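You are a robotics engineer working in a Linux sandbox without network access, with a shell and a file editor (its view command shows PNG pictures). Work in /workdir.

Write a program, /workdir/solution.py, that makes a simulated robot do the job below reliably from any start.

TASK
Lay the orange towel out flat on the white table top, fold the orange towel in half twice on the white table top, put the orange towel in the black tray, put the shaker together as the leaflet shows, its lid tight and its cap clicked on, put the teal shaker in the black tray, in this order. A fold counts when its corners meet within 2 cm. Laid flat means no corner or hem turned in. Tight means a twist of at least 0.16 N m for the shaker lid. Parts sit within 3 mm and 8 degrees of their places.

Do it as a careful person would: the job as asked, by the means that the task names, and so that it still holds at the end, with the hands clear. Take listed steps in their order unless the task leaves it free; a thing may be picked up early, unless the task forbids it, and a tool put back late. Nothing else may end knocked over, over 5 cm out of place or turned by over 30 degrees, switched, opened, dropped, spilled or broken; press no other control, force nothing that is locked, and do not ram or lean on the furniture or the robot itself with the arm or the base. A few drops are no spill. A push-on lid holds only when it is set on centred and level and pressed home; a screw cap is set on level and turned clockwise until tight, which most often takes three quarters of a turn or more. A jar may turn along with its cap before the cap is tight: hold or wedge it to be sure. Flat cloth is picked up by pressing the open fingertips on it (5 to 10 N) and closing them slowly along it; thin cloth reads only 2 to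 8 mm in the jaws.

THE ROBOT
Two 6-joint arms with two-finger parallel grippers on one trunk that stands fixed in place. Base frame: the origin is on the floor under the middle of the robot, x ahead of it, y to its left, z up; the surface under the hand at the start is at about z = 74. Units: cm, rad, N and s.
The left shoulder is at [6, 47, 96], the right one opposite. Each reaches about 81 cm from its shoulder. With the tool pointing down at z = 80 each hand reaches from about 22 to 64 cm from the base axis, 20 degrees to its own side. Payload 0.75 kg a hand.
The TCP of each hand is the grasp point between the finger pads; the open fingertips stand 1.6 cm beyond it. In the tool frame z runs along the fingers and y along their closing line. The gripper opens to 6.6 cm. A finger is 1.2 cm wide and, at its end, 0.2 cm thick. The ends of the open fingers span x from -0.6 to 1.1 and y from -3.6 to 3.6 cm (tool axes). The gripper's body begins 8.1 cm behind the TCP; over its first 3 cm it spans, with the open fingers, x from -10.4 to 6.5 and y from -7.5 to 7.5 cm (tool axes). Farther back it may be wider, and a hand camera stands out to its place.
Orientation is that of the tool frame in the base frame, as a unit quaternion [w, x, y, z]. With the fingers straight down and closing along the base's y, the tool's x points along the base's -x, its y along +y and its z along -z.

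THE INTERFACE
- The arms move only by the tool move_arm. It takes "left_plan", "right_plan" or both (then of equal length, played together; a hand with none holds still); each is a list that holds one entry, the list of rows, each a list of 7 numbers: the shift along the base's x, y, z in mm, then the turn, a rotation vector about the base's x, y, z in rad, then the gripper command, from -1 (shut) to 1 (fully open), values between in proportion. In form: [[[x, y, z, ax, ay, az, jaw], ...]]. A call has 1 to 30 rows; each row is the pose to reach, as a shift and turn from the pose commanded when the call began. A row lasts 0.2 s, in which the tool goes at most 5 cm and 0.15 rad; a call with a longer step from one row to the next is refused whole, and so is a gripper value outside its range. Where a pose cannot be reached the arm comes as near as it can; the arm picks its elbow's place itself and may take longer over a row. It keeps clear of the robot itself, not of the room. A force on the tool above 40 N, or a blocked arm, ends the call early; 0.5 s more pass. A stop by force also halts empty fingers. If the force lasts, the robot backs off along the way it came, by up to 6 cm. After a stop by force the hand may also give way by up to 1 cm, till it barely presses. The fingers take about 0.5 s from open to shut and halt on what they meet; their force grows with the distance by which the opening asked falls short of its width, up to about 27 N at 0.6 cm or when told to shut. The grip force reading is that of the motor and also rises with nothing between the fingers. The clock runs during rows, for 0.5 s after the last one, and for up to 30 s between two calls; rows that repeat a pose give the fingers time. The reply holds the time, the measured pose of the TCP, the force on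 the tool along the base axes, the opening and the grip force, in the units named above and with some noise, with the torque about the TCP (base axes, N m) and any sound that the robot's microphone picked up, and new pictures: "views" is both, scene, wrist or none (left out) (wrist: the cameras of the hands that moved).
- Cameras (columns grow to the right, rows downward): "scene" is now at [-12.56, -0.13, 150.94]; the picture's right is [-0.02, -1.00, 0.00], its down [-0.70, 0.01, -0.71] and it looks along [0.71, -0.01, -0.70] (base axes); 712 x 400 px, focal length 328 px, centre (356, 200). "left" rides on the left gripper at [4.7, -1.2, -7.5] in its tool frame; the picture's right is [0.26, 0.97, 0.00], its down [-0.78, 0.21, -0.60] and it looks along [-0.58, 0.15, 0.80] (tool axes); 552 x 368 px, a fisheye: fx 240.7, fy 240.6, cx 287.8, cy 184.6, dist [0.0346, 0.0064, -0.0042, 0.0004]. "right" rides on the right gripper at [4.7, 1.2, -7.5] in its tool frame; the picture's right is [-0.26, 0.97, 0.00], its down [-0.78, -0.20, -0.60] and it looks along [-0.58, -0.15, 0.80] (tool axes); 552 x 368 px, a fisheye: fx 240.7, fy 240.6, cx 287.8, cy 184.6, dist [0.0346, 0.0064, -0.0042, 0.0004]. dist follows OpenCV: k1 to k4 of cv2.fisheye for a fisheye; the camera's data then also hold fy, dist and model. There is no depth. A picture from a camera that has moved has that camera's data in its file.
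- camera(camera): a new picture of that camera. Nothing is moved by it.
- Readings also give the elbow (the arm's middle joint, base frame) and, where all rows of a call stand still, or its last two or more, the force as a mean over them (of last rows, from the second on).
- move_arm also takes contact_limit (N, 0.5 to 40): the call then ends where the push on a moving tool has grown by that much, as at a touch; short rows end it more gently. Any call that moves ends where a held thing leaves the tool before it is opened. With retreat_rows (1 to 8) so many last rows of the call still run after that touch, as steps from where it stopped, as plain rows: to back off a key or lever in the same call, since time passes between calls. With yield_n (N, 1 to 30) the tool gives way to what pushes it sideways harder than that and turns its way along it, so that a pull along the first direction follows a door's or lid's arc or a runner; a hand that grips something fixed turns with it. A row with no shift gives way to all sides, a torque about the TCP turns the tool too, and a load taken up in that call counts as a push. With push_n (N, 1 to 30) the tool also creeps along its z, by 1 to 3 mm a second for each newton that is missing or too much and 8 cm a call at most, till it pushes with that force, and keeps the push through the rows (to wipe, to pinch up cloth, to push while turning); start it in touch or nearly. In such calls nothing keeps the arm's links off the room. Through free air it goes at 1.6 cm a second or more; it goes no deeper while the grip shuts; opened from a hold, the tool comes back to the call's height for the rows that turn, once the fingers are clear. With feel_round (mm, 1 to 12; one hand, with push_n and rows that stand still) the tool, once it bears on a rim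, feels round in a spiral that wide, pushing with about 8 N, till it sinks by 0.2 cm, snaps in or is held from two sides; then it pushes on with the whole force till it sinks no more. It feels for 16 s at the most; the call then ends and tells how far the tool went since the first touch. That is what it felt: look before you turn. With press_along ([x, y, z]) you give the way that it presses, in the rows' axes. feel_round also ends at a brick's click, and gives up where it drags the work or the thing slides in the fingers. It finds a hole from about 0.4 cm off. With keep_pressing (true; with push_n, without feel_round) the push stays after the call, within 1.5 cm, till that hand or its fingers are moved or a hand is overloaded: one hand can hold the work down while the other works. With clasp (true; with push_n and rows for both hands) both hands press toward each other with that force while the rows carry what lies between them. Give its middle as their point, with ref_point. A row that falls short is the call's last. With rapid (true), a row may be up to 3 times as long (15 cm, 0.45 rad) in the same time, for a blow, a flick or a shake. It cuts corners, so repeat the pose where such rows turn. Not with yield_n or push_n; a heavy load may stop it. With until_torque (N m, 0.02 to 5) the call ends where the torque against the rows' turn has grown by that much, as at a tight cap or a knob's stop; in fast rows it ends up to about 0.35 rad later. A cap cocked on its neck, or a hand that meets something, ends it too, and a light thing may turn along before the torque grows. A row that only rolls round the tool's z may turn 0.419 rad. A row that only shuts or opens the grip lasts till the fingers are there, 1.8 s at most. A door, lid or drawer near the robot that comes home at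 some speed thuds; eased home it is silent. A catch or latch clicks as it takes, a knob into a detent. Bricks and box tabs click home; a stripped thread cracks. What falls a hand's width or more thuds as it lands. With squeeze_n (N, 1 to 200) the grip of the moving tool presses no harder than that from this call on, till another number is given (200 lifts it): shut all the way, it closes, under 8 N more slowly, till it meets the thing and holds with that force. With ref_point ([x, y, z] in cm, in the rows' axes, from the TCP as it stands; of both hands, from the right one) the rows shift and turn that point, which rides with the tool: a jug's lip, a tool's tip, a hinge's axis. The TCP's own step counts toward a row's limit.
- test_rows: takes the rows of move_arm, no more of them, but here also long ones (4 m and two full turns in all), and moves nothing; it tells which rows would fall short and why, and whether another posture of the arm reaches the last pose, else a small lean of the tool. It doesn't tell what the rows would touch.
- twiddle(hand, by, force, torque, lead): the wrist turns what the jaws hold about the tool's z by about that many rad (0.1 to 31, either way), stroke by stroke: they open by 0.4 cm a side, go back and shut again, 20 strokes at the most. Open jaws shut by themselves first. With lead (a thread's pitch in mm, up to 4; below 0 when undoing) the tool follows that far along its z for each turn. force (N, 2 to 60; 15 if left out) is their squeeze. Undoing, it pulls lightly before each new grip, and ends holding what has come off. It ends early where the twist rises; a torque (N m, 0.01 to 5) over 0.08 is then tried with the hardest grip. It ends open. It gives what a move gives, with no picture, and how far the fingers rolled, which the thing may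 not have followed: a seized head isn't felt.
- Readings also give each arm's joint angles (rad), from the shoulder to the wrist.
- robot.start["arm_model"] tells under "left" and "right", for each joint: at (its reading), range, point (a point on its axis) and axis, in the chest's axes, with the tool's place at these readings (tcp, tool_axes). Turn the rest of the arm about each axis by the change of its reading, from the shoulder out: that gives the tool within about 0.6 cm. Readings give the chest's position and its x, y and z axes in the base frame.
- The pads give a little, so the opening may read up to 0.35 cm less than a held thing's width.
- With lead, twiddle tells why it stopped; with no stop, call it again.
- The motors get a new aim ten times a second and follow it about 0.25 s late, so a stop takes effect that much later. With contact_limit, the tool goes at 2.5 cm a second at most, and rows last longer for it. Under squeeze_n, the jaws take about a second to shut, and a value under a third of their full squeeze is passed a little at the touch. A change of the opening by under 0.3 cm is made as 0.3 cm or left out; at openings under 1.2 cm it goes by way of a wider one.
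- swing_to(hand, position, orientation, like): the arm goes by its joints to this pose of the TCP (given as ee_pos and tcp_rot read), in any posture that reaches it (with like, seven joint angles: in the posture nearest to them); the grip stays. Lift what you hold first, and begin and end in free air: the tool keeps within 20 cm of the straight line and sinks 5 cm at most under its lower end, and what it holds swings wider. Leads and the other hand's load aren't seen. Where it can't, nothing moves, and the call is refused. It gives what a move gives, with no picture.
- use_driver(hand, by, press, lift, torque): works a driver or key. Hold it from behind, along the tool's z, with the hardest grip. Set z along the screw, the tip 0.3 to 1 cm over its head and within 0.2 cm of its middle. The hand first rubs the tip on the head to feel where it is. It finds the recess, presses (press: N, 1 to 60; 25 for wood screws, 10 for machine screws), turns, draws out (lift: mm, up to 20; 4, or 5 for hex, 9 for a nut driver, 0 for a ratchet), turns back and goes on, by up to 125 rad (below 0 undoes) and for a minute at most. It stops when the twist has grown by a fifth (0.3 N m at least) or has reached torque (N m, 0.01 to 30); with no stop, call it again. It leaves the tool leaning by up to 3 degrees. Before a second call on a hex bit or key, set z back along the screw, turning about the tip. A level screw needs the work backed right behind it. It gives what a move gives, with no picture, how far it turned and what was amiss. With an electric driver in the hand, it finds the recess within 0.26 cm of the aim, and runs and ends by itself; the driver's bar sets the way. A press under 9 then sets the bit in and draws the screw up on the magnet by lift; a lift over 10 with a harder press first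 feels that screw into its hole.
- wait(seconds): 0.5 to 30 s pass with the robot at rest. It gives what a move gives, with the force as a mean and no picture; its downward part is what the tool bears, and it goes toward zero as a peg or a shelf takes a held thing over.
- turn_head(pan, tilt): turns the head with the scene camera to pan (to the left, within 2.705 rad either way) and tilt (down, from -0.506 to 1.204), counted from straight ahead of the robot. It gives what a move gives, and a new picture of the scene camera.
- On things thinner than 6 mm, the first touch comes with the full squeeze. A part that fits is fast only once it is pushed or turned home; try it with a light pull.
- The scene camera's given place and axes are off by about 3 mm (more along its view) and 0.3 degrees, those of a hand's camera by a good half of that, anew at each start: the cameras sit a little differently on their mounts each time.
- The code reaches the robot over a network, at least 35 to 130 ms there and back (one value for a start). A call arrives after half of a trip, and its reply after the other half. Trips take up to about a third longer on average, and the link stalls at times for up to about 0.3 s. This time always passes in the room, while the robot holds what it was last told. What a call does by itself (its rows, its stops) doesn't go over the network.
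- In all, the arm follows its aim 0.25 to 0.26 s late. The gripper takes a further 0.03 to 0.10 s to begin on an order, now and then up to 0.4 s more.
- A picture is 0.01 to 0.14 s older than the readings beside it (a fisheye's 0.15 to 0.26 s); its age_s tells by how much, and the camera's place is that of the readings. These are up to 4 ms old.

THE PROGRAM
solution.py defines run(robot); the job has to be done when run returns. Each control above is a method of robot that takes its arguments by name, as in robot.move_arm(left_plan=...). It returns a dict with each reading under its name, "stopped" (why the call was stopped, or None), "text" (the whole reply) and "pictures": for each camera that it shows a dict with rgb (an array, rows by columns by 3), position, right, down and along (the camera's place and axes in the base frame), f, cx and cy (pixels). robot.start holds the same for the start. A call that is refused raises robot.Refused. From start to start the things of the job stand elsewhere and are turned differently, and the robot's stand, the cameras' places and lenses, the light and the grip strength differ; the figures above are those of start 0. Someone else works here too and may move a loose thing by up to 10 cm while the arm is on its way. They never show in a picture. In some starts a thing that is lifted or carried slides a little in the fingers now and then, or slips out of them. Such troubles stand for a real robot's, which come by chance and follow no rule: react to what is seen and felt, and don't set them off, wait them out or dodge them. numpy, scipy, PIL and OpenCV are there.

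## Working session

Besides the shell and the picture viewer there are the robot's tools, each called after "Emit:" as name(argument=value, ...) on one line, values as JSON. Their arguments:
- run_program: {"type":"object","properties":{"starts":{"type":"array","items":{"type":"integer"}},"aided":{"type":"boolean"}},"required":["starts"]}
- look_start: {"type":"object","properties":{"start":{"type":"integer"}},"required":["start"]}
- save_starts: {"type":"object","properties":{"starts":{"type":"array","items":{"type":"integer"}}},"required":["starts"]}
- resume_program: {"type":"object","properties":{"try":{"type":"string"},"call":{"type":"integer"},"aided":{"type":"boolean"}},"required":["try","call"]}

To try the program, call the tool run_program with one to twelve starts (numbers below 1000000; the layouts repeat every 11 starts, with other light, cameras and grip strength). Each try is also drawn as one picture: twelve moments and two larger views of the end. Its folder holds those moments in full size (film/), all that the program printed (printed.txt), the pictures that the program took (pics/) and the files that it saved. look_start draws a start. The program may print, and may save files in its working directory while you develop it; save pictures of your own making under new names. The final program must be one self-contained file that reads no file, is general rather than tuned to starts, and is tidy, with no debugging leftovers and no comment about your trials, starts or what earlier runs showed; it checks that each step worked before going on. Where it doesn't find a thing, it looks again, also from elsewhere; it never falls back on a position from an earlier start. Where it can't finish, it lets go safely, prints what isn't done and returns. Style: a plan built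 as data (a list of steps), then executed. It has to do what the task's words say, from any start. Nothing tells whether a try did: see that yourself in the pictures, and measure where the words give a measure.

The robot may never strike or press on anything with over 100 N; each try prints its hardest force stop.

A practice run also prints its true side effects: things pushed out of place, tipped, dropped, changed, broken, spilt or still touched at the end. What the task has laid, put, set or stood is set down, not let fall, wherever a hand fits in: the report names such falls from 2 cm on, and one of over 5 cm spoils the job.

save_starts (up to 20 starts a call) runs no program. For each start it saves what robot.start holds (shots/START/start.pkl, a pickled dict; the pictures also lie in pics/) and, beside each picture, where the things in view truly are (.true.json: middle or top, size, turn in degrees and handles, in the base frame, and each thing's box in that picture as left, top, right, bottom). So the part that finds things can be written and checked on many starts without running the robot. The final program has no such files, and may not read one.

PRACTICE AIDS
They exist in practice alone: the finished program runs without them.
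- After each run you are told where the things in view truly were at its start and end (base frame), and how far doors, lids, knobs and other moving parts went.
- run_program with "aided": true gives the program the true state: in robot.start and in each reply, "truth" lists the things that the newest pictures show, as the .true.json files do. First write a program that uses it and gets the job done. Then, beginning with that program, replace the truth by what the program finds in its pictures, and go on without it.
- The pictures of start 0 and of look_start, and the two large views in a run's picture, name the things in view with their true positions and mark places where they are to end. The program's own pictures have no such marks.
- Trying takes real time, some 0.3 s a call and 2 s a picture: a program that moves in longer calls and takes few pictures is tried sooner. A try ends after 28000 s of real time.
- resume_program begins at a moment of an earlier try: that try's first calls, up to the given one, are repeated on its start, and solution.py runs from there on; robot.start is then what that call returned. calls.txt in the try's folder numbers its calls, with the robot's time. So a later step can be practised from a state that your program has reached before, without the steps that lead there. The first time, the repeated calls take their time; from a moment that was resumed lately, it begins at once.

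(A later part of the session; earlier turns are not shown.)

View /workdir/tmp/m.png

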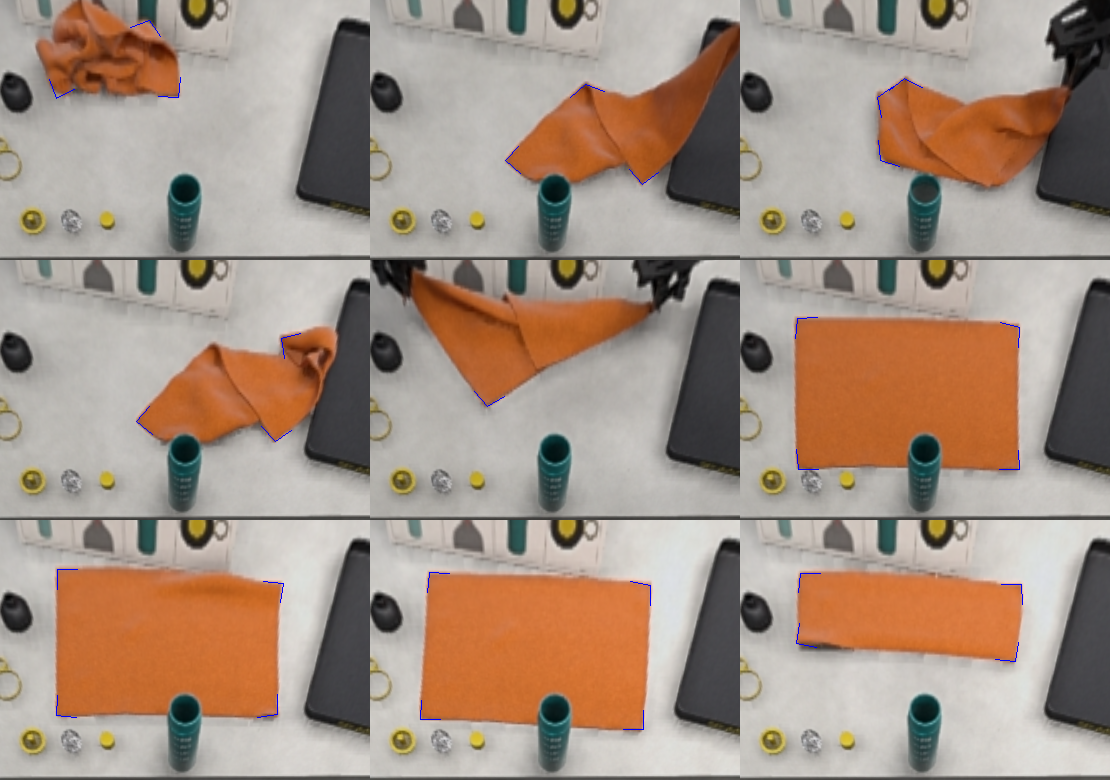

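```bash
cd /workdir && wc -l src/*.py dev/*.py && cat src/a_core.py src/b_rig.py
```

```text
  165 src/a_core.py
  330 src/b_rig.py
  221 src/c_see.py
  169 src/d_bench.py
  203 src/e_parts.py
   89 src/f_towel.py
   13 src/h_plan.py
   35 dev/base0.py
   62 dev/base1.py
    4 dev/build.py
   13 dev/cam0.py
   19 dev/dry.py
   56 dev/harness.py
    7 dev/last.py
   23 dev/lib.py
   20 dev/mos.py
   52 dev/tw.py
   41 dev/x1.py
   19 dev/x2.py
   11 dev/x3.py
    6 dev/x4.py
   69 dev/x5.py
 1627 total
"""Spread, fold and stow a towel, then build a shaker and stow it, with two arms.

Units are cm, N and degrees (joints: rad) in the robot's base frame. The job is the
list PLAN at the end of this file; run() executes it step by step.
"""
import itertools

import cv2
import numpy as np
from scipy import ndimage
from scipy.optimize import least_squares
from scipy.spatial.transform import Rotation

UP = np.array([0.0, 0.0, 1.0])
FINGERS_DOWN = np.diag([-1.0, 1.0, -1.0])
TIP = 1.6                 # the fingertips stand this far beyond the TCP
PAD = 0.25                # the middle of the pads lies this far along the tool's x
FULL_OPENING = 6.6


class Trouble(Exception):
    """A step cannot be finished."""


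# ---------------------------------------------------------------- geometry

def unit(v):
    v = np.asarray(v, float)
    return v / np.maximum(np.linalg.norm(v, axis=-1, keepdims=True), 1e-12)


def norm(v):
    return float(np.linalg.norm(v))


def expm(rotvec):
    return cv2.Rodrigues(np.asarray(rotvec, float))[0]


def logm(R):
    return Rotation.from_matrix(R).as_rotvec()


def turn(axis, degrees):
    return expm(unit(axis) * np.radians(degrees))


def heading(degrees):
    return np.array([np.cos(np.radians(degrees)), np.sin(np.radians(degrees)), 0.0])


def bearing(v):
    return float(np.degrees(np.arctan2(v[1], v[0])))


def wrap(degrees, period=360.0):
    return (degrees + period / 2) % period - period / 2


def at(point, z):
    return np.array([point[0], point[1], z], float)


def tool(yaw=0.0, lean=0.0, toward=None):
    """Fingers down, hand camera looking along `yaw`, fingertips leant toward a bearing."""
    side = heading((yaw if toward is None else toward) - 90)
    return turn(side, lean) @ turn(UP, yaw) @ FINGERS_DOWN


# ---------------------------------------------------------------- cameras

class View:
    """A picture together with the pose and the lens of its camera."""

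    def __init__(self, picture, position=None, axes=None, hand=None):
        self.picture, self.hand, self.labels = picture, hand, None
        self.rgb = np.ascontiguousarray(picture["rgb"], np.uint8)
        self.p = np.array(picture["position"], float) if position is None else position
        self.R = camera_axes(picture) if axes is None else axes
        self.focal = np.array([picture["f"], picture.get("fy", picture["f"])], float)
        self.centre = np.array([picture["cx"], picture["cy"]], float) - 0.5
        self.fisheye = picture.get("model") == "fisheye"
        self.dist = np.array(picture["dist"], float) if self.fisheye else None

    def _bend(self, angle):
        return angle * np.polyval(np.r_[self.dist[::-1], 1.0], angle ** 2)

    def project(self, points):
        q = (np.asarray(points, float) - self.p) @ self.R
        if not self.fisheye:
            return q[..., :2] / np.maximum(q[..., 2:], 1e-6) * self.focal + self.centre
        r = np.maximum(np.hypot(q[..., 0], q[..., 1]), 1e-9)
        scale = self._bend(np.minimum(np.arctan2(r, q[..., 2]), 1.7)) / r
        return q[..., :2] * scale[..., None] * self.focal + self.centre

    def own_rays(self, pixels):
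        xy = (np.asarray(pixels, float) - self.centre) / self.focal
        if not self.fisheye:
            return unit(np.concatenate([xy, np.ones_like(xy[..., :1])], -1))
        r = np.maximum(np.linalg.norm(xy, axis=-1, keepdims=True), 1e-9)
        angles = np.linspace(0, 1.6, 400)
        angle = np.interp(r, self._bend(angles), angles)
        return np.concatenate([xy / r * np.sin(angle), np.cos(angle)], -1)

    def rays(self, pixels):
        return self.own_rays(pixels) @ self.R.T

    def on_level(self, pixels, z):
        """Where the rays through these pixels meet the level plane at height z."""
        d = self.rays(pixels)
        return self.p + d * ((z - self.p[2]) / np.minimum(d[..., 2:], -1e-3))

    def sample(self, image, pixels):
        grid = np.asarray(pixels, np.float32).reshape(-1, pixels.shape[-2], 2)
        out = cv2.remap(image, grid, None, cv2.INTER_LINEAR, borderMode=cv2.BORDER_CONSTANT)
        return out.reshape(pixels.shape[:-1] + image.shape[2:])


def camera_axes(picture):
    axes = np.array([picture["right"], picture["down"], picture["along"]], float).T
    return Rotation.from_matrix(axes).as_matrix()


# ---------------------------------------------------------------- arms

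class Kinematics:
    """The arm as its motors read it."""

    def __init__(self, model, chest):
        self.used = [i for i, a in enumerate(model["axis"]) if norm(a) > 0.5]
        self.zero = np.array(model["at"])[self.used]
        self.points = np.array(model["point"])[self.used] + chest
        self.axes = unit(np.array(model["axis"])[self.used])
        self.tcp = np.array(model["tcp"]) + chest
        self.R = Rotation.from_matrix(np.array(model["tool_axes"]).T).as_matrix()
        self.low, self.high = (np.array(model["range"])[self.used] + [0.02, -0.02]).T
        self.low[2] = 0.48        # the elbow stays short of stretched
        self.shoulder = self.points[1]

    def forward(self, q):
        R, t, axes, points = np.eye(3), np.zeros(3), [], []
        for axis, point, angle in zip(self.axes, self.points, q - self.zero):
            axes.append(R @ axis)
            points.append(R @ point + t)
            Q = expm(axis * angle)
            t, R = t + R @ (point - Q @ point), R @ Q
        p, axes = R @ self.tcp + t, np.array(axes)
        return p, R @ self.R, np.vstack([np.cross(axes, p - np.array(points)).T, axes.T])

    def inverse(self, p, R, q, offsets):
        """Joint angles near q that give this pose, or None."""
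        for _ in range(50):
            p1, R1, J = self.forward(q + offsets)
            miss = np.r_[p - p1, 20 * logm(R @ R1.T)]
            if norm(miss) < 0.005:
                return q
            J[3:] *= 20
            step = J.T @ np.linalg.solve(J @ J.T + 0.5 * np.eye(6), miss)
            q = np.clip(q + step * min(1, 0.3 / max(abs(step).max(), 1e-9)), self.low, self.high)
        return q if norm(miss) < 0.1 else None

    def levers(self, q):
        """How far the hand's weight hangs out from each joint, in m."""
        _, R, J = self.forward(q)
        return (J[:3] + np.cross(J[3:].T, -12 * R[:, 2] - 2 * R[:, 0]).T)[2] / 100


class Arm:
    """One arm: its readings, its calibration and the friction in its joints."""

    BAND = np.array([4.0, 12.0, 8.5, 2.0, 2.4, 4.5]) * 1e-3    # dead band of each joint
    SAG = np.array([0.0, 42.0, 35.0, 0.0, 0.0, 0.0]) * 1e-3    # droop per metre of lever

    def __init__(self, side, start):
        self.side = side
        self.sign = 1.0 if side == "left" else -1.0
        self.kin = Kinematics(start["arm_model"][side], np.array(start["chest position"]))
        self.offsets, self.shift = np.zeros(6), np.zeros(3)
        self.read(start)
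        self.aim = self.q + self.sag(self.q)
        self.jaw = 1.0
        picture = start["pictures"][side]
        p, R = self.pose()
        self.camera_p, self.camera_R = R.T @ (picture["position"] - p), R.T @ camera_axes(picture)

    def read(self, reply):
        self.q = np.array(reply[self.side + "_joint angles"])[self.kin.used]
        self.opening = reply[self.side + "_opening"]

    def sag(self, q):
        return self.SAG * self.kin.levers(q)

    def pose(self, q=None):
        p, R, _ = self.kin.forward((self.q if q is None else q) + self.offsets)
        return p + self.shift, R

    @property
    def p(self):
        return self.pose()[0]

    @property
    def R(self):
        return self.pose()[1]

    def solve(self, p, R, q=None):
        if q is None:
            away = p - self.kin.shoulder
            q = np.array([-self.sign * np.arctan2(away[1], away[0]), 0.3, 1.3, 0.0, 1.3, 0.0])
            R0 = self.kin.forward(q)[1]
            q[5] = self.kin.forward(q)[2][3:, 5] @ logm(R @ R0.T)
        return self.kin.inverse(p - self.shift, R, q, self.offsets)

    def outward(self, p):
        return bearing(p[:2] - self.kin.shoulder[:2])

    def reaches(self, p, R, spare=1.0):
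        p = np.asarray(p, float)
        return self.solve(p + spare * unit(p - self.kin.shoulder), R) is not None

    def leaning(self, points, yaw=None, least=0, most=90):
        """The most upright tool that reaches all these points."""
        points = np.atleast_2d(np.asarray(points, float))
        yaw = self.outward(points[0]) if yaw is None else yaw
        for lean in np.arange(least, most + 1, 3):
            if all(self.reaches(p, tool(yaw, lean)) for p in points):
                return tool(yaw, lean)
        raise Trouble(f"the {self.side} hand cannot reach {np.round(points[0])}")

    def view(self, picture, q=None):
        p, R = self.pose(q)
        opening = self.opening if q is None else FULL_OPENING
        return View(picture, p + R @ self.camera_p, R @ self.camera_R, (p, R, opening))

    def aims(self, path):
        """Joint commands that make the tool follow the path in spite of droop and friction."""
        q, rest = self.q, self.q
        slack = np.clip((self.aim - q - self.sag(q)) / self.BAND, -1, 1)
        aims = []
        for p, R, _ in path:
            q = self.solve(p, R, q)
            if q is None:
                raise Trouble(f"the {self.side} hand cannot reach {np.round(p)}")
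            moves = abs(q - rest) > 0.0008
            slack, rest = np.where(moves, np.sign(q - rest), slack), np.where(moves, q, rest)
            aims.append(rest + self.sag(rest) + self.BAND * slack)
        return aims

    def rows(self, aims, jaws):
        p0, R0, _ = self.kin.forward(self.aim)
        poses = [self.kin.forward(aim) for aim in aims]
        return [[float(v) for v in np.r_[10 * (p - p0), logm(R @ R0.T), jaw]]
                for (p, R, _), jaw in zip(poses, jaws)]

    def loosen(self):
        """In free air the command lies within the dead band of the reading."""
        rest = self.q + self.sag(self.q)
        self.aim = rest + np.clip(self.aim - rest, -self.BAND, self.BAND)


def jaw_for(opening):
    return float(np.clip(2 * opening / FULL_OPENING - 1, -1, 1))


def rows_needed(poses, speed):
    length = sum(norm(b[0] - a[0]) for a, b in zip(poses, poses[1:]))
    angle = sum(norm(logm(b[1] @ a[1].T)) for a, b in zip(poses, poses[1:]))
    return int(np.ceil(1.25 * max(length / (0.2 * speed), angle / 0.1, 0.7)))


def glide(poses, count):
    """`count` poses along the polyline through these, easing in and out."""
    spans = [max(norm(b[0] - a[0]), 25 * norm(logm(b[1] @ a[1].T)), 1e-6)
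             for a, b in zip(poses, poses[1:])]
    marks = np.r_[0, np.cumsum(spans)] / sum(spans)
    t = (np.arange(count) + 0.5) / count
    pace = np.minimum(1, np.minimum(t, 1 - t) / 0.18 + 0.05)
    out = []
    for s in np.cumsum(pace) / pace.sum():
        k = min(np.searchsorted(marks, s) - 1, len(spans) - 1)
        u = (s - marks[k]) / (marks[k + 1] - marks[k])
        (p0, R0), (p1, R1) = poses[k], poses[k + 1]
        out.append((p0 + u * (p1 - p0), expm(u * logm(R1 @ R0.T)) @ R0))
    return out


class Rig:
    """The robot, moved in calibrated coordinates."""

    def __init__(self, robot):
        self.robot = robot
        self.left, self.right = Arm("left", robot.start), Arm("right", robot.start)
        self.arms = (self.left, self.right)
        self.scene_shift, self.scene_turn = np.zeros(3), np.eye(3)
        self.reply = robot.start

    def other(self, arm):
        return self.right if arm is self.left else self.left

    def call(self, name, **arguments):
        try:
            self.reply = getattr(self.robot, name)(**arguments)
        except self.robot.Refused as refusal:
            raise Trouble(f"{name} was refused: {refusal}")
        for arm in self.arms:
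            arm.read(self.reply)
        return self.reply

    def send(self, commands, free=True, **options):
        """Play joint commands, {arm: (aims, jaws)}; tell whether all rows ran."""
        count = max(len(aims) for aims, _ in commands.values())
        for first in range(0, count, 30):
            steps = range(first, min(first + 30, count))
            parts = {arm: ([aims[min(k, len(aims) - 1)] for k in steps],
                           [jaws[min(k, len(jaws) - 1)] for k in steps])
                     for arm, (aims, jaws) in commands.items()}
            plans = {arm.side + "_plan": [arm.rows(*part)] for arm, part in parts.items()}
            stopped = self.call("move_arm", **plans, **options)["stopped"]
            for arm, (aims, jaws) in parts.items():
                arm.aim = arm.q + arm.sag(arm.q) if stopped else aims[-1]
                arm.jaw = jaws[-1]
            if stopped:
                return False
        for arm in commands:
            if free:
                arm.loosen()
        return True

    def follow(self, routes, speed=12.0, opening=None, hold=1, free=True, **options):
        """Move the hands together, each through its list of (position, axes)."""
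        routes = {arm: [arm.pose()] + [(np.asarray(p, float), R) for p, R in poses]
                  for arm, poses in routes.items()}
        count = max(rows_needed(poses, speed) for poses in routes.values())
        for _ in range(4):
            commands = {}
            for arm, poses in routes.items():
                jaw = arm.jaw if opening is None else jaw_for(opening)
                path = [(p, R, jaw) for p, R in glide(poses, count)]
                path += path[-1:] * hold
                commands[arm] = (arm.aims(path), [jaw] * len(path))
            if all(self.steps_fit(arm, aims) for arm, (aims, _) in commands.items()):
                break
            count = int(count * 1.4) + 1
        return self.send(commands, free, **options)

    @staticmethod
    def steps_fit(arm, aims):
        poses = [arm.kin.forward(aim) for aim in [arm.aim] + aims]
        return all(norm(b[0] - a[0]) < 4.8 and norm(logm(b[1] @ a[1].T)) < 0.145
                   for a, b in zip(poses, poses[1:]))

    def move(self, arm, p=None, R=None, **options):
        pose = (arm.p if p is None else p, arm.R if R is None else R)
        return self.follow({arm: [pose]}, **options)

    def settle(self, arm, p, R, within=0.08, **options):
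        """Move there and correct until the readings agree."""
        for _ in range(4):
            if not self.move(arm, p, R, **options):
                return False
            if norm(arm.p - p) < within and norm(logm(arm.R @ R.T)) < 0.012:
                break
        return True

    def grip(self, arms, opening, rows=1, **options):
        """Change only the opening, over so many rows."""
        commands = {}
        for arm in arms:
            jaws = np.linspace(arm.jaw, jaw_for(opening), rows + 1)[1:]
            commands[arm] = ([arm.aim] * (rows + 2), list(jaws))
        return self.send(commands, free=False, **options)

    def picture(self, camera):
        return self.robot.camera(camera=camera)["pictures"][camera]

    def look(self, arm):
        return arm.view(self.picture(arm.side))

    def scene(self, picture=None):
        picture = picture or self.picture("scene")
        return View(picture, picture["position"] + self.scene_shift,
                    self.scene_turn @ camera_axes(picture))


# ---------------------------------------------------------------- calibration

TABLE = 74.0              # the calibrated frame is tied to the table top by touch


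def features(view):
    grey = cv2.cvtColor(view.rgb, cv2.COLOR_RGB2GRAY)
    dark = (grey < 0.3 * np.percentile(grey, 90)).astype(np.uint8)
    robot_body = cv2.morphologyEx(dark, cv2.MORPH_OPEN, np.ones((21 if view.fisheye else 13,) * 2))
    sift = cv2.SIFT_create(contrastThreshold=0.015)
    points, codes = sift.detectAndCompute(grey, 1 - cv2.dilate(robot_body, np.ones((9, 9))))
    if len(points) < 2:
        return np.zeros((0, 3)), np.zeros((0, 128))
    pixels = np.array([point.pt for point in points]) - 0.25
    return view.own_rays(pixels), np.sqrt(codes / codes.sum(1, keepdims=True))


def match_views(views):
    """Pairs of rays, in camera axes, that two pictures have to the same spot."""
    found = [features(view) for view in views]
    pairs = []
    for i, j in itertools.combinations(range(len(views)), 2):
        (rays_i, codes_i), (rays_j, codes_j) = found[i], found[j]
        if min(len(rays_i), len(rays_j)) < 2:
            continue
        a, b = rays_i @ views[i].R.T, rays_j @ views[j].R.T
        spots = views[i].p + a * (TABLE + 3 - views[i].p[2]) / np.minimum(a[:, 2:], -0.05)
        near = unit(spots - views[j].p) @ b.T > np.cos(np.radians(22))
        likeness = np.where(near, codes_i @ codes_j.T, 0)
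        best = likeness.argmax(1)
        second, first = np.sqrt(np.maximum(2 - 2 * np.sort(likeness, 1)[:, -2:], 0)).T
        mutual = likeness.argmax(0)[best] == np.arange(len(a))
        for k in np.nonzero(mutual & (first < 0.75 * second) & (first < 0.49))[0]:
            pairs.append((i, j, rays_i[k], rays_j[best[k]]))
    return [np.array(column) for column in zip(*pairs)]


def fingertips(arm, pictures):
    """The sharp corners of the open fingers: (place in the tool frame, pixel)."""
    light = np.max([p["rgb"].mean(2) / np.percentile(p["rgb"], 90) for p in pictures], 0).astype(np.float32)
    view = View(pictures[0], arm.camera_p, arm.camera_R)
    steps = np.arange(-13, 13, 0.2)
    for side in (-1, 1):
        corner = np.array([0.83, side * 3.35, TIP])
        guess = view.project(corner)
        way = unit(guess - view.project(corner + [-0.6, side * 0.15, -0.8]))
        grid = guess + np.stack(np.meshgrid(steps, steps), -1)
        patch = view.sample(light, grid)
        dark = grid[patch < np.percentile(patch, [3, 80]).mean()]
        yield corner, dark[dark @ way > (dark @ way).max() - 0.5].mean(0)


class Calibration:
    """Joint offsets and camera mounts, from what the cameras see in common and from touches."""

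    HAND = np.r_[np.radians([1.5, 1, 1, 3, 3, 3]), [0.3] * 3, np.radians([0.2] * 3), [0.12] * 3]
    SPREAD = np.r_[HAND, HAND, np.radians([0.3] * 3), [0.3] * 3]

    def __init__(self, rig, shots, scene_picture):
        self.rig, self.shots, self.scene_picture = rig, shots, scene_picture
        self.mounts = [(arm.camera_p, arm.camera_R) for arm in rig.arms]
        self.touches = []
        self.tips = []
        for arm in rig.arms:
            own = [picture for owner, _, picture in shots if owner is arm]
            self.tips += [(arm, own[0], corner, pixel) for corner, pixel in fingertips(arm, own)]
        self.x = np.zeros(len(self.SPREAD))
        self.pairs = match_views(self.views())
        if not self.pairs:
            raise Trouble("the cameras see nothing in common")

    def views(self):
        return [arm.view(picture, q) for arm, q, picture in self.shots] + [self.rig.scene(self.scene_picture)]

    def adopt(self, x):
        x = x * self.SPREAD
        for arm, (p, R), own in zip(self.rig.arms, self.mounts, x[:30].reshape(2, 15)):
            arm.offsets, arm.shift = own[:6], own[6:9]
            arm.camera_R, arm.camera_p = expm(own[9:12]) @ R, p + own[12:]
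        self.rig.scene_turn, self.rig.scene_shift = expm(x[30:33]), x[33:]

    def misses(self, x):
        """By how many pixels each pair of rays fails to meet."""
        self.adopt(x)
        views = self.views()
        places, axes = np.array([v.p for v in views]), np.array([v.R for v in views])
        i, j, a, b = self.pairs
        a, b = np.einsum("nij,nj->ni", axes[i], a), np.einsum("nij,nj->ni", axes[j], b)
        base = unit(places[j] - places[i])
        na, nb = np.cross(base, a), np.cross(base, b)
        return 240 * (na * b).sum(1) / np.sqrt((na ** 2).sum(1) + (nb ** 2).sum(1) + 1e-9)

    def fit(self, scales):
        def residuals(x):
            seen = self.misses(x) * weights
            felt = [(lowest_tip(*arm.pose(q), 0.0) - TABLE) / 0.03 for arm, q in self.touches]
            tips = [View(picture, arm.camera_p, arm.camera_R).project(corner) - pixel
                    for arm, picture, corner, pixel in self.tips]
            return np.r_[seen, felt, np.ravel(tips) / 0.6, x]

        for scale in scales:
            weights = 1 / (1 + (self.misses(self.x) / scale) ** 2) / max(scale, 1.5)
            self.x = least_squares(residuals, self.x, max_nfev=3).x
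        good = abs(self.misses(self.x)) < 1.2
        owners = np.array([arm.side for arm, _, _ in self.shots] + ["scene"])
        return {side: int((good & ((owners[self.pairs[0]] == side) | (owners[self.pairs[1]] == side))).sum())
                for side in ("left", "right", "scene")}


def lowest_tip(p, R, opening):
    """The height of the lowest corner of the fingertips."""
    return p[2] + TIP * R[2, 2] + min(0.83 * R[2, 0], -0.3 * R[2, 0]) - (opening / 2 + 0.2) * abs(R[2, 1])
```

```bash
cd /workdir && cat src/c_see.py src/d_bench.py
```

```text
# ---------------------------------------------------------------- seeing

WHITE, GREY, WIRE, BLACK, YELLOW, ORANGE, TEAL, HIDDEN = range(8)


def disc(radius):
    return cv2.getStructuringElement(cv2.MORPH_ELLIPSE, (2 * int(round(radius)) + 1,) * 2)


def colours(view):
    """A label for each pixel, judged against the white of the table."""
    rgb = cv2.GaussianBlur(view.rgb.astype(np.float32), (0, 0), 0.6)
    light = rgb.mean(2)
    plain = np.ptp(rgb, axis=2) <= 0.3 * rgb.max(2)
    bright = plain & (light >= 0.75 * np.percentile(light[plain], 98))
    r, g, b = np.moveaxis(rgb / np.median(rgb[bright], axis=0), 2, 0)
    top, low = np.maximum(np.maximum(r, g), b), np.minimum(np.minimum(r, g), b)
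    labels = np.where((low > 0.62) & (top - low < 0.2 * top), WHITE, GREY).astype(np.uint8)
    thin = cv2.morphologyEx(low, cv2.MORPH_BLACKHAT, disc(7)) > 0.13
    wire = cv2.morphologyEx((thin & (top - low < 0.12)).astype(np.uint8), cv2.MORPH_CLOSE, disc(3))
    labels[wire > 0] = WIRE
    dark = (top < 0.5) & (top - low < 0.11)
    labels[cv2.morphologyEx(dark.astype(np.uint8), cv2.MORPH_OPEN, disc(3)) > 0] = BLACK
    warm = (r - b > 0.33 * r) & (r - b > 0.1) & (r > 0.9 * g)
    labels[warm] = np.where(g - b > 0.64 * (r - b), YELLOW, ORANGE)[warm]
    labels[(g - r > 0.32 * g) & (g - r > 0.045) & (abs(b - g) < 0.2 * g)] = TEAL
    if view.fisheye:
        rows, columns = np.indices(labels.shape)
        labels[np.hypot(columns - view.centre[0], rows - view.centre[1]) > 1.08 * view.focal[0]] = HIDDEN
    return labels


def paint(image, outlines, value=1):
    """Fill the solid that runs through these projected cross-sections."""
    fixed = np.round(np.clip(outlines, -3000, 3000) * 16).astype(np.int32)
    for a, b in zip(fixed, fixed[1:]):
        cv2.fillConvexPoly(image, cv2.convexHull(np.vstack([a, b])), value, cv2.LINE_8, 4)
    return image


def finger_sections(opening):
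    """Cross-sections that enclose each finger, in the tool frame."""
    shape = ((1.75, 0.7, 0.5), (0.0, 1.1, 1.3), (-2.0, 1.6, 2.6), (-4.0, 2.2, 5.0), (-6.0, 2.6, 6.0))
    return [np.array([[(PAD + x, side * (opening / 2 + y), z) for x in (-half, 0, half) for y in (-0.2, depth)]
                      for z, half, depth in shape]) for side in (-1, 1)]


def labelled(view):
    """The colour labels of a view, with the hand's own fingers marked as hiding things."""
    if view.labels is None:
        view.labels = colours(view)
        if view.hand is not None:
            p, R, opening = view.hand
            for sections in finger_sections(opening):
                paint(view.labels, view.project(p + sections @ R.T), HIDDEN)
    return view.labels


class Part:
    """A part of the shaker: a solid of revolution, given by (radius, height) from its foot."""

    CIRCLE = np.array([heading(a) for a in range(0, 360, 9)])

    def __init__(self, name, colour, profile, width, tips, hole=0.0):
        self.name, self.colour, self.hole = name, colour, hole
        self.width, self.tips = width, tips       # where it is gripped: how wide, and how far up
        self.profile = np.array(profile, float)
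        self.radius, self.height = self.profile.max(0)

    def outlines(self, view, foot, axes, profile):
        circles = profile[:, :1, None] * self.CIRCLE + profile[:, 1:, None] * UP
        return view.project(foot + circles @ axes.T)

    def mask(self, view, foot, axes, corner, size, zoom, grow=0.0):
        def in_crop(profile):
            return (self.outlines(view, foot, axes, profile) - corner + 0.5) * zoom - 0.5

        middle = np.array([0.0, self.height / 2])
        profile = self.profile + grow * np.sign(self.profile - middle) * [1, 0.7]
        image = paint(np.zeros((size[1] * zoom, size[0] * zoom), np.uint8), in_crop(profile))
        if self.hole and not grow:
            ends = in_crop(np.array([(self.hole, 0.0), (self.hole, self.height)]))
            image[paint(0 * image, ends[[0, 0]]) & paint(0 * image, ends[[1, 1]]) > 0] = 0
        return image

    def evidence(self, view):
        """+1 where the part's colour is seen, -1 where it surely is not, 0 where it may be hidden."""
        vote = np.zeros(8, np.float32)
        vote[[WHITE, GREY, WIRE, ORANGE]] = -1
        vote[self.colour] = 1
        return vote[labelled(view)]

    def crop(self, view, foot, axes, margin):
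        outline = self.outlines(view, foot, axes, self.profile).reshape(-1, 2)
        pad = 2 + margin * view.focal[0] / norm(foot + self.height * axes[:, 2] - view.p)
        corner = np.clip(outline.min(0) - pad, 0, view.rgb.shape[1::-1]).astype(int)
        size = np.clip(outline.max(0) + pad, 0, view.rgb.shape[1::-1]).astype(int) - corner
        if size.min() < 3:
            return None
        return corner, size, self.evidence(view)[corner[1]:corner[1] + size[1], corner[0]:corner[0] + size[0]]

    def fit(self, view, foot, axes=np.eye(3), free=np.eye(6)[:2], reach=1.0, fine=0.02):
        """Shift and tilt the part along the `free` twists until its outline covers its colour."""
        crop = self.crop(view, foot, axes, reach + 0.3)
        if crop is None:
            return foot, axes
        corner, size, evidence = crop
        zoom = int(np.clip(260 // size.max(), 2, 6))
        evidence = cv2.resize(evidence, None, fx=zoom, fy=zoom)

        def pose(x):
            twist = x @ free
            return foot + twist[:3], expm(twist[3:]) @ axes

        def cover(x):
            return cv2.sumElems(evidence * self.mask(view, *pose(x), corner, size, zoom))[0]

        x, step = np.zeros(len(free)), reach / 2
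        best = cover(x)
        ways = [s * w for w in np.eye(len(free)) for s in (1, -1)]
        while step > fine:
            trials = [x + step * way for way in ways if abs(x + step * way).max() <= reach]
            covers = [cover(trial) for trial in trials]
            if max(covers) > best:
                x, best = trials[int(np.argmax(covers))], max(covers)
            else:
                step /= 2
        return pose(x)

    def match(self, view, foot, axes=np.eye(3)):
        """How well the part explains the picture there (1 at best), and how much of it is in sight."""
        crop = self.crop(view, foot, axes, 1.2)
        if crop is None:
            return 0.0, 0.0
        corner, size, evidence = crop
        evidence = cv2.resize(evidence, None, fx=2, fy=2, interpolation=cv2.INTER_NEAREST)
        inside = self.mask(view, foot, axes, corner, size, 2) > 0
        around = (self.mask(view, foot, axes, corner, size, 2, grow=0.9) > 0) & ~inside
        hits, misses = (evidence[inside] > 0).sum(), (evidence[inside] < 0).sum()
        whole = cv2.contourArea(cv2.convexHull(
            self.outlines(view, foot, axes, self.profile).reshape(-1, 2).astype(np.float32)))
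        shown = cv2.contourArea(cv2.convexHull(np.argwhere(inside))) / 4 / whole if inside.any() else 0.0
        return (hits / max(hits + misses + (evidence[around] > 0).sum(), 1),
                min(shown, 1.0) * (hits + misses) / max(inside.sum(), 1))

    def likely(self, views, grid, allowed):
        """A few places on the table where the views show a patch of the part's colour and size."""
        radius, level = self.profile[np.argmax(self.profile[:, 0] + 0.1 * self.profile[:, 1])]
        level = min(level, self.height - 0.4)
        span = np.arange(-int((radius + 2) / grid.step), int((radius + 2) / grid.step) + 1) * grid.step
        r = np.hypot(span[:, None], span)
        inside = (r < radius + 0.05) & (r > self.hole - 0.15)
        around = (r < self.hole - 0.9) | (r > radius + 0.9) & (r < radius + 2)
        kernel = inside / inside.sum() - 0.8 * around / around.sum()
        score = sum(cv2.filter2D(grid.seen(view, np.maximum(self.evidence(view), 0), TABLE + level), -1, kernel)
                    for view in views) * allowed
        peaks = np.argwhere((score == ndimage.maximum_filter(score, int(3 / grid.step))) & (score > 0.12))
        return [grid.points[i, j] for i, j in sorted(peaks, key=lambda k: -score[tuple(k)])[:4]]

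    def find(self, views, grid, allowed=True):
        """Where the part stands on the table, or None."""
        found = []
        for foot in self.likely(views, grid, allowed):
            def clearness(view):
                match, sight = self.match(view, foot)
                return match * sight ** 2 / norm(view.p - foot)

            best = max(views, key=clearness)
            foot = self.fit(best, foot, reach=2.0 if self.height > 5 else 1.0)[0]
            matches, sights = np.array([self.match(view, foot) for view in views]).T
            weights = sights ** 2 / np.array([norm(view.p - foot) for view in views])
            if sights.max() > 0.55:
                found.append((matches @ weights / weights.sum(), foot))
        score, foot = max(found, key=lambda f: f[0], default=(0.0, None))
        self.score = score
        return foot if score > 0.5 else None


class Grid:
    """Cells on the table top, rows along x and columns along y."""

    def __init__(self, xs, ys, step):
        self.step = step
        self.points = np.stack(np.meshgrid(np.arange(*xs, step), np.arange(*ys, step), TABLE, indexing="ij"),
                               -1)[:, :, 0]

    @classmethod
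    def around(cls, point, reach, step=0.2):
        return cls((point[0] - reach, point[0] + reach), (point[1] - reach, point[1] + reach), step)

    def seen(self, view, image, z=TABLE):
        return view.sample(image.astype(np.float32), view.project(self.points + (z - TABLE) * UP))

    def place(self, cells):
        """The table points of (column, row) pairs, as OpenCV lists them."""
        cells = np.asarray(cells, float)
        return self.points[0, 0] + self.step * np.stack([cells[..., 1], cells[..., 0], 0 * cells[..., 0]], -1)

    def value(self, image, points):
        cells = np.round((np.asarray(points)[..., :2] - self.points[0, 0, :2]) / self.step).astype(int)
        cells = np.clip(cells, 0, np.array(image.shape) - 1)
        return image[cells[..., 0], cells[..., 1]]


def largest(mask):
    count, parts, stats, _ = cv2.connectedComponentsWithStats(mask.astype(np.uint8), connectivity=4)
    return parts == 1 + np.argmax(stats[1:, cv2.CC_STAT_AREA]) if count > 1 else mask > 1


BOTTLE = Part("bottle", TEAL, [(2.6, 0), (2.85, 0.4), (2.85, 6), (2.85, 12.6), (2.52, 12.7), (2.52, 15)],
              width=5.04, tips=13.1)
BALL = Part("ball", WIRE, [(0.8, 0), (1.6, 0.8), (1.9, 1.8), (1.6, 2.8), (0.8, 3.6)], width=3.7, tips=0.8)
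RING = Part("ring", YELLOW, [(2.95, 0), (2.95, 0.8)], width=5.9, tips=0.12, hole=2.68)
STRAINER = Part("strainer", YELLOW, [(2.1, 0), (2.1, 0.8), (2.55, 0.8), (2.55, 1.0), (0.55, 1.0), (0.55, 2.2)],
                width=1.1, tips=1.1)
LID = Part("lid", BLACK, [(2.96, 0), (2.92, 2.0), (2.5, 2.8), (1.8, 3.35), (1.05, 3.65), (1.05, 4.7)],
           width=2.1, tips=3.75)
CAP = Part("cap", YELLOW, [(1.42, 0), (1.42, 1.6)], width=2.85, tips=0.45)
PARTS = (BOTTLE, BALL, RING, STRAINER, LID, CAP)


# ---------------------------------------------------------------- the bench

# (position, camera bearing, lean, bearing of the lean) from which the hands look the table over
OUTLOOKS = {
    "left": [((33, 30, 102), 0, 0, 0), ((42, 45, 98), -60, 10, -60), ((30, 38, 104), -20, 22, 0),
             ((50, 45, 100), -85, 12, -130), ((48, 24, 99), 20, 18, -40), ((30, 20, 98), 15, 15, 100),
             ((38, 14, 99), 55, 12, -45), ((42, 12, 100), -20, 30, -45)],
    "right": [((33, -28, 102), 20, 8, 20), ((45, -35, 98), 60, 20, 80), ((30, -35, 100), -40, 10, -10),
              ((48, -22, 97), 30, 20, 30), ((52, -15, 98), 85, 20, 40), ((40, -5, 98), 45, 30, 55),
              ((30, -8, 96), 20, 15, 100), ((38, -10, 95), 70, 10, 20)]}
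HIGH = 97.0               # at this height a hand passes over everything on the table
BODY = np.array([(x, y, z) for x in (-10.4, -6, -2, 2, 6.5) for y in (-7.5, -3.7, 0, 3.7, 7.5)
                 for z in (-8.1, -12.0, -17.0)])


def hand_points(p, R, opening):
    fingers = [(PAD + x * half, side * (opening / 2 + y * depth), z)
               for z, half, depth in ((TIP, 0.6, 0.3), (0.0, 0.8, 0.9), (-2.0, 1.2, 1.9), (-5.0, 2.0, 3.6))
               for side in (-1, 1) for x in (-1, 1) for y in (0, 1)]
    return p + np.vstack([fingers, BODY]) @ R.T


class Bench:
    """What is known about the things on the table, and moves that keep clear of them."""

    def __init__(self, rig):
        self.rig = rig
        self.grid = Grid((15, 70), (-70, 50), 0.25)
        self.places = {}          # part: its foot, while it stands free on the table
        self.inset = None         # for each cell, how far it lies inside the white top
        self.tray = None          # middle, bearing of the long axis, length, width

    # -- looking

    def park(self, *arms):
        routes = {}
        for arm in arms or self.rig.arms:
            home = np.array([25.0, 55.0 * arm.sign, 104.0])
            if norm(arm.p - home) > 2:
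                self.rise(arm)
                routes[arm] = [(home, tool())]
        if routes:
            self.rig.follow(routes, speed=20)

    def tour(self, arm, outlooks):
        shots = []
        for p, *orientation in outlooks:
            self.rig.move(arm, p, tool(*orientation), speed=18, hold=2)
            shots.append((arm, arm.q, self.rig.picture(arm.side)))
        self.park(arm)
        return shots

    def look_around(self):
        self.park()
        shots = self.tour(self.rig.left, [OUTLOOKS["left"][k] for k in (0, 4, 7, 5)])
        return [arm.view(picture, q) for arm, q, picture in shots] + [self.rig.scene()]

    def map_table(self, scene):
        labels = labelled(scene)
        white = largest(cv2.morphologyEx((self.grid.seen(scene, labels == WHITE) > 0.5).astype(np.uint8),
                                         cv2.MORPH_OPEN, disc(6)))
        top = cv2.fillConvexPoly(np.zeros(white.shape, np.uint8), cv2.convexHull(cv2.findNonZero(
            white.astype(np.uint8))), 1)
        self.inset = ndimage.distance_transform_edt(top) * self.grid.step
        self.find_tray(scene)

    def find_tray(self, scene):
        grid = Grid((20, 90), (-75, 50), 0.25)
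        dark = grid.seen(scene, labelled(scene) == BLACK, TABLE + 2.0) > 0.5
        dark &= self.grid.value(self.inset, grid.points) > 0
        cells = largest(cv2.morphologyEx(dark.astype(np.uint8), cv2.MORPH_OPEN, disc(8)))
        if cells.sum() * grid.step ** 2 < 400:
            raise Trouble("the tray is not to be seen")
        a, b, c, _ = grid.place(cv2.boxPoints(cv2.minAreaRect(cv2.findNonZero(cells.astype(np.uint8)))))
        length, width = sorted([b - a, c - b], key=norm, reverse=True)
        self.tray = ((a + c) / 2, wrap(bearing(length), 180), norm(length), norm(width))

    def find_parts(self, views, parts):
        """Note where these parts stand; tell whether all were found."""
        allowed = (self.inset > 0.5) & (self.off_tray(self.grid.points) > -1)
        for part in parts:
            self.places.pop(part, None)
            foot = part.find(views, self.grid, allowed)
            if foot is not None:
                self.places[part] = foot
        return all(part in self.places for part in parts)

    # -- free room

    def off_tray(self, points):
        middle, along, length, width = self.tray
        own = abs((points - middle) @ turn(UP, along))
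        return np.maximum(own[..., 0] - length / 2, own[..., 1] - width / 2)

    def room(self, points, but=None):
        """How far each point is from the nearest part."""
        room = np.full(points.shape[:-1], 99.0)
        for part, foot in self.places.items():
            if part is not but:
                radius = part.radius + (2.4 if part is RING else 0.0)
                beside = np.linalg.norm((points - foot)[..., :2], axis=-1) - radius
                room = np.minimum(room, np.maximum(beside, points[..., 2] - foot[2] - part.height))
        return room

    def hand_room(self, p, R, opening, but=None):
        return self.room(hand_points(p, R, opening), but).min()

    # -- moving

    def rise(self, arm, height=HIGH, **options):
        """Straight up, leaning or drawing in as far as the arm's reach asks."""
        if arm.p[2] > height - 1:
            return True
        inward = -heading(arm.outward(arm.p))
        for back in range(0, 30, 2):
            p = at(arm.p, height) + back * inward
            if arm.solve(p, arm.R, arm.q) is not None:
                break
        first = at(arm.p, min(arm.p[2] + 4, height))
        route = [(first, arm.R)] if arm.solve(first, arm.R, arm.q) is not None else []
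        return self.rig.follow({arm: route + [(p, arm.R)]}, **options)

    def go(self, arm, p, R, opening=None):
        """Take the empty hand to a pose, over the top if the direct way is not clear."""
        poses = glide([arm.pose(), (p, R)], 20)
        if (min(self.hand_room(*pose, FULL_OPENING) for pose in poses) > 1.5
                and min(arm.p[2], p[2]) > TABLE + 7):
            return self.rig.move(arm, p, R, speed=16, opening=opening)
        self.rise(arm, speed=16)
        inward = -heading(arm.outward(p))
        above = next((q for q in (at(p, max(p[2], HIGH)) + back * inward for back in range(0, 30, 2))
                      if arm.reaches(q, R, 0.3)), p)
        return self.rig.follow({arm: [(above, R), (p, R)]}, speed=16, opening=opening)


def calibrate(job):
    rig, bench = job.rig, job.bench
    rig.follow({arm: [((25, 55 * arm.sign, 104), tool())] for arm in rig.arms}, speed=18, opening=FULL_OPENING)
    scene = rig.call("turn_head", pan=0.0, tilt=0.8)["pictures"]["scene"]
    shots = [shot for arm in rig.arms for shot in bench.tour(arm, OUTLOOKS[arm.side])]
    calibration = Calibration(rig, shots, scene)
    calibration.fit((12, 6, 3, 1.5, 0.8, 0.8))
    views = calibration.views()
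    bench.map_table(views[-1])
    bench.find_parts(views, PARTS)
    bare = bench.grid.seen(views[-1], labelled(views[-1]) == WHITE) > 0.5
    spots = bench.grid.points[ndimage.distance_transform_edt(bare & (bench.inset > 0)) * bench.grid.step > 4.5]
    for arm, wanted in ((rig.left, (33, 2)), (rig.right, (45, -18)), (rig.right, (32, -8))):
        for spot in sorted(spots[::7], key=lambda s: norm(s[:2] - wanted)):
            R = tool(arm.outward(spot))
            if bench.hand_room(at(spot, TABLE + 2), R, FULL_OPENING) > 2.5 and arm.reaches(spot, R):
                bench.go(arm, at(spot, TABLE + 5), R, opening=0)
                rig.move(arm, at(spot, TABLE + 3.2), R, speed=6)
                rig.move(arm, at(spot, TABLE + 0.7), R, speed=2, free=False)
                if arm.p[2] > TABLE + 0.95:
                    calibration.touches.append((arm, arm.q))
                rig.move(arm, at(spot, TABLE + 8), R, opening=FULL_OPENING)
                break
        if arm is rig.left:
            bench.park(arm)
    bench.park()
    agreeing = calibration.fit((0.8, 0.8))
    if min(agreeing.values()) < 20:
        raise Trouble("the cameras do not agree")
    views = calibration.views()
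    bench.map_table(views[-1])
    bench.find_parts(views, PARTS)
```

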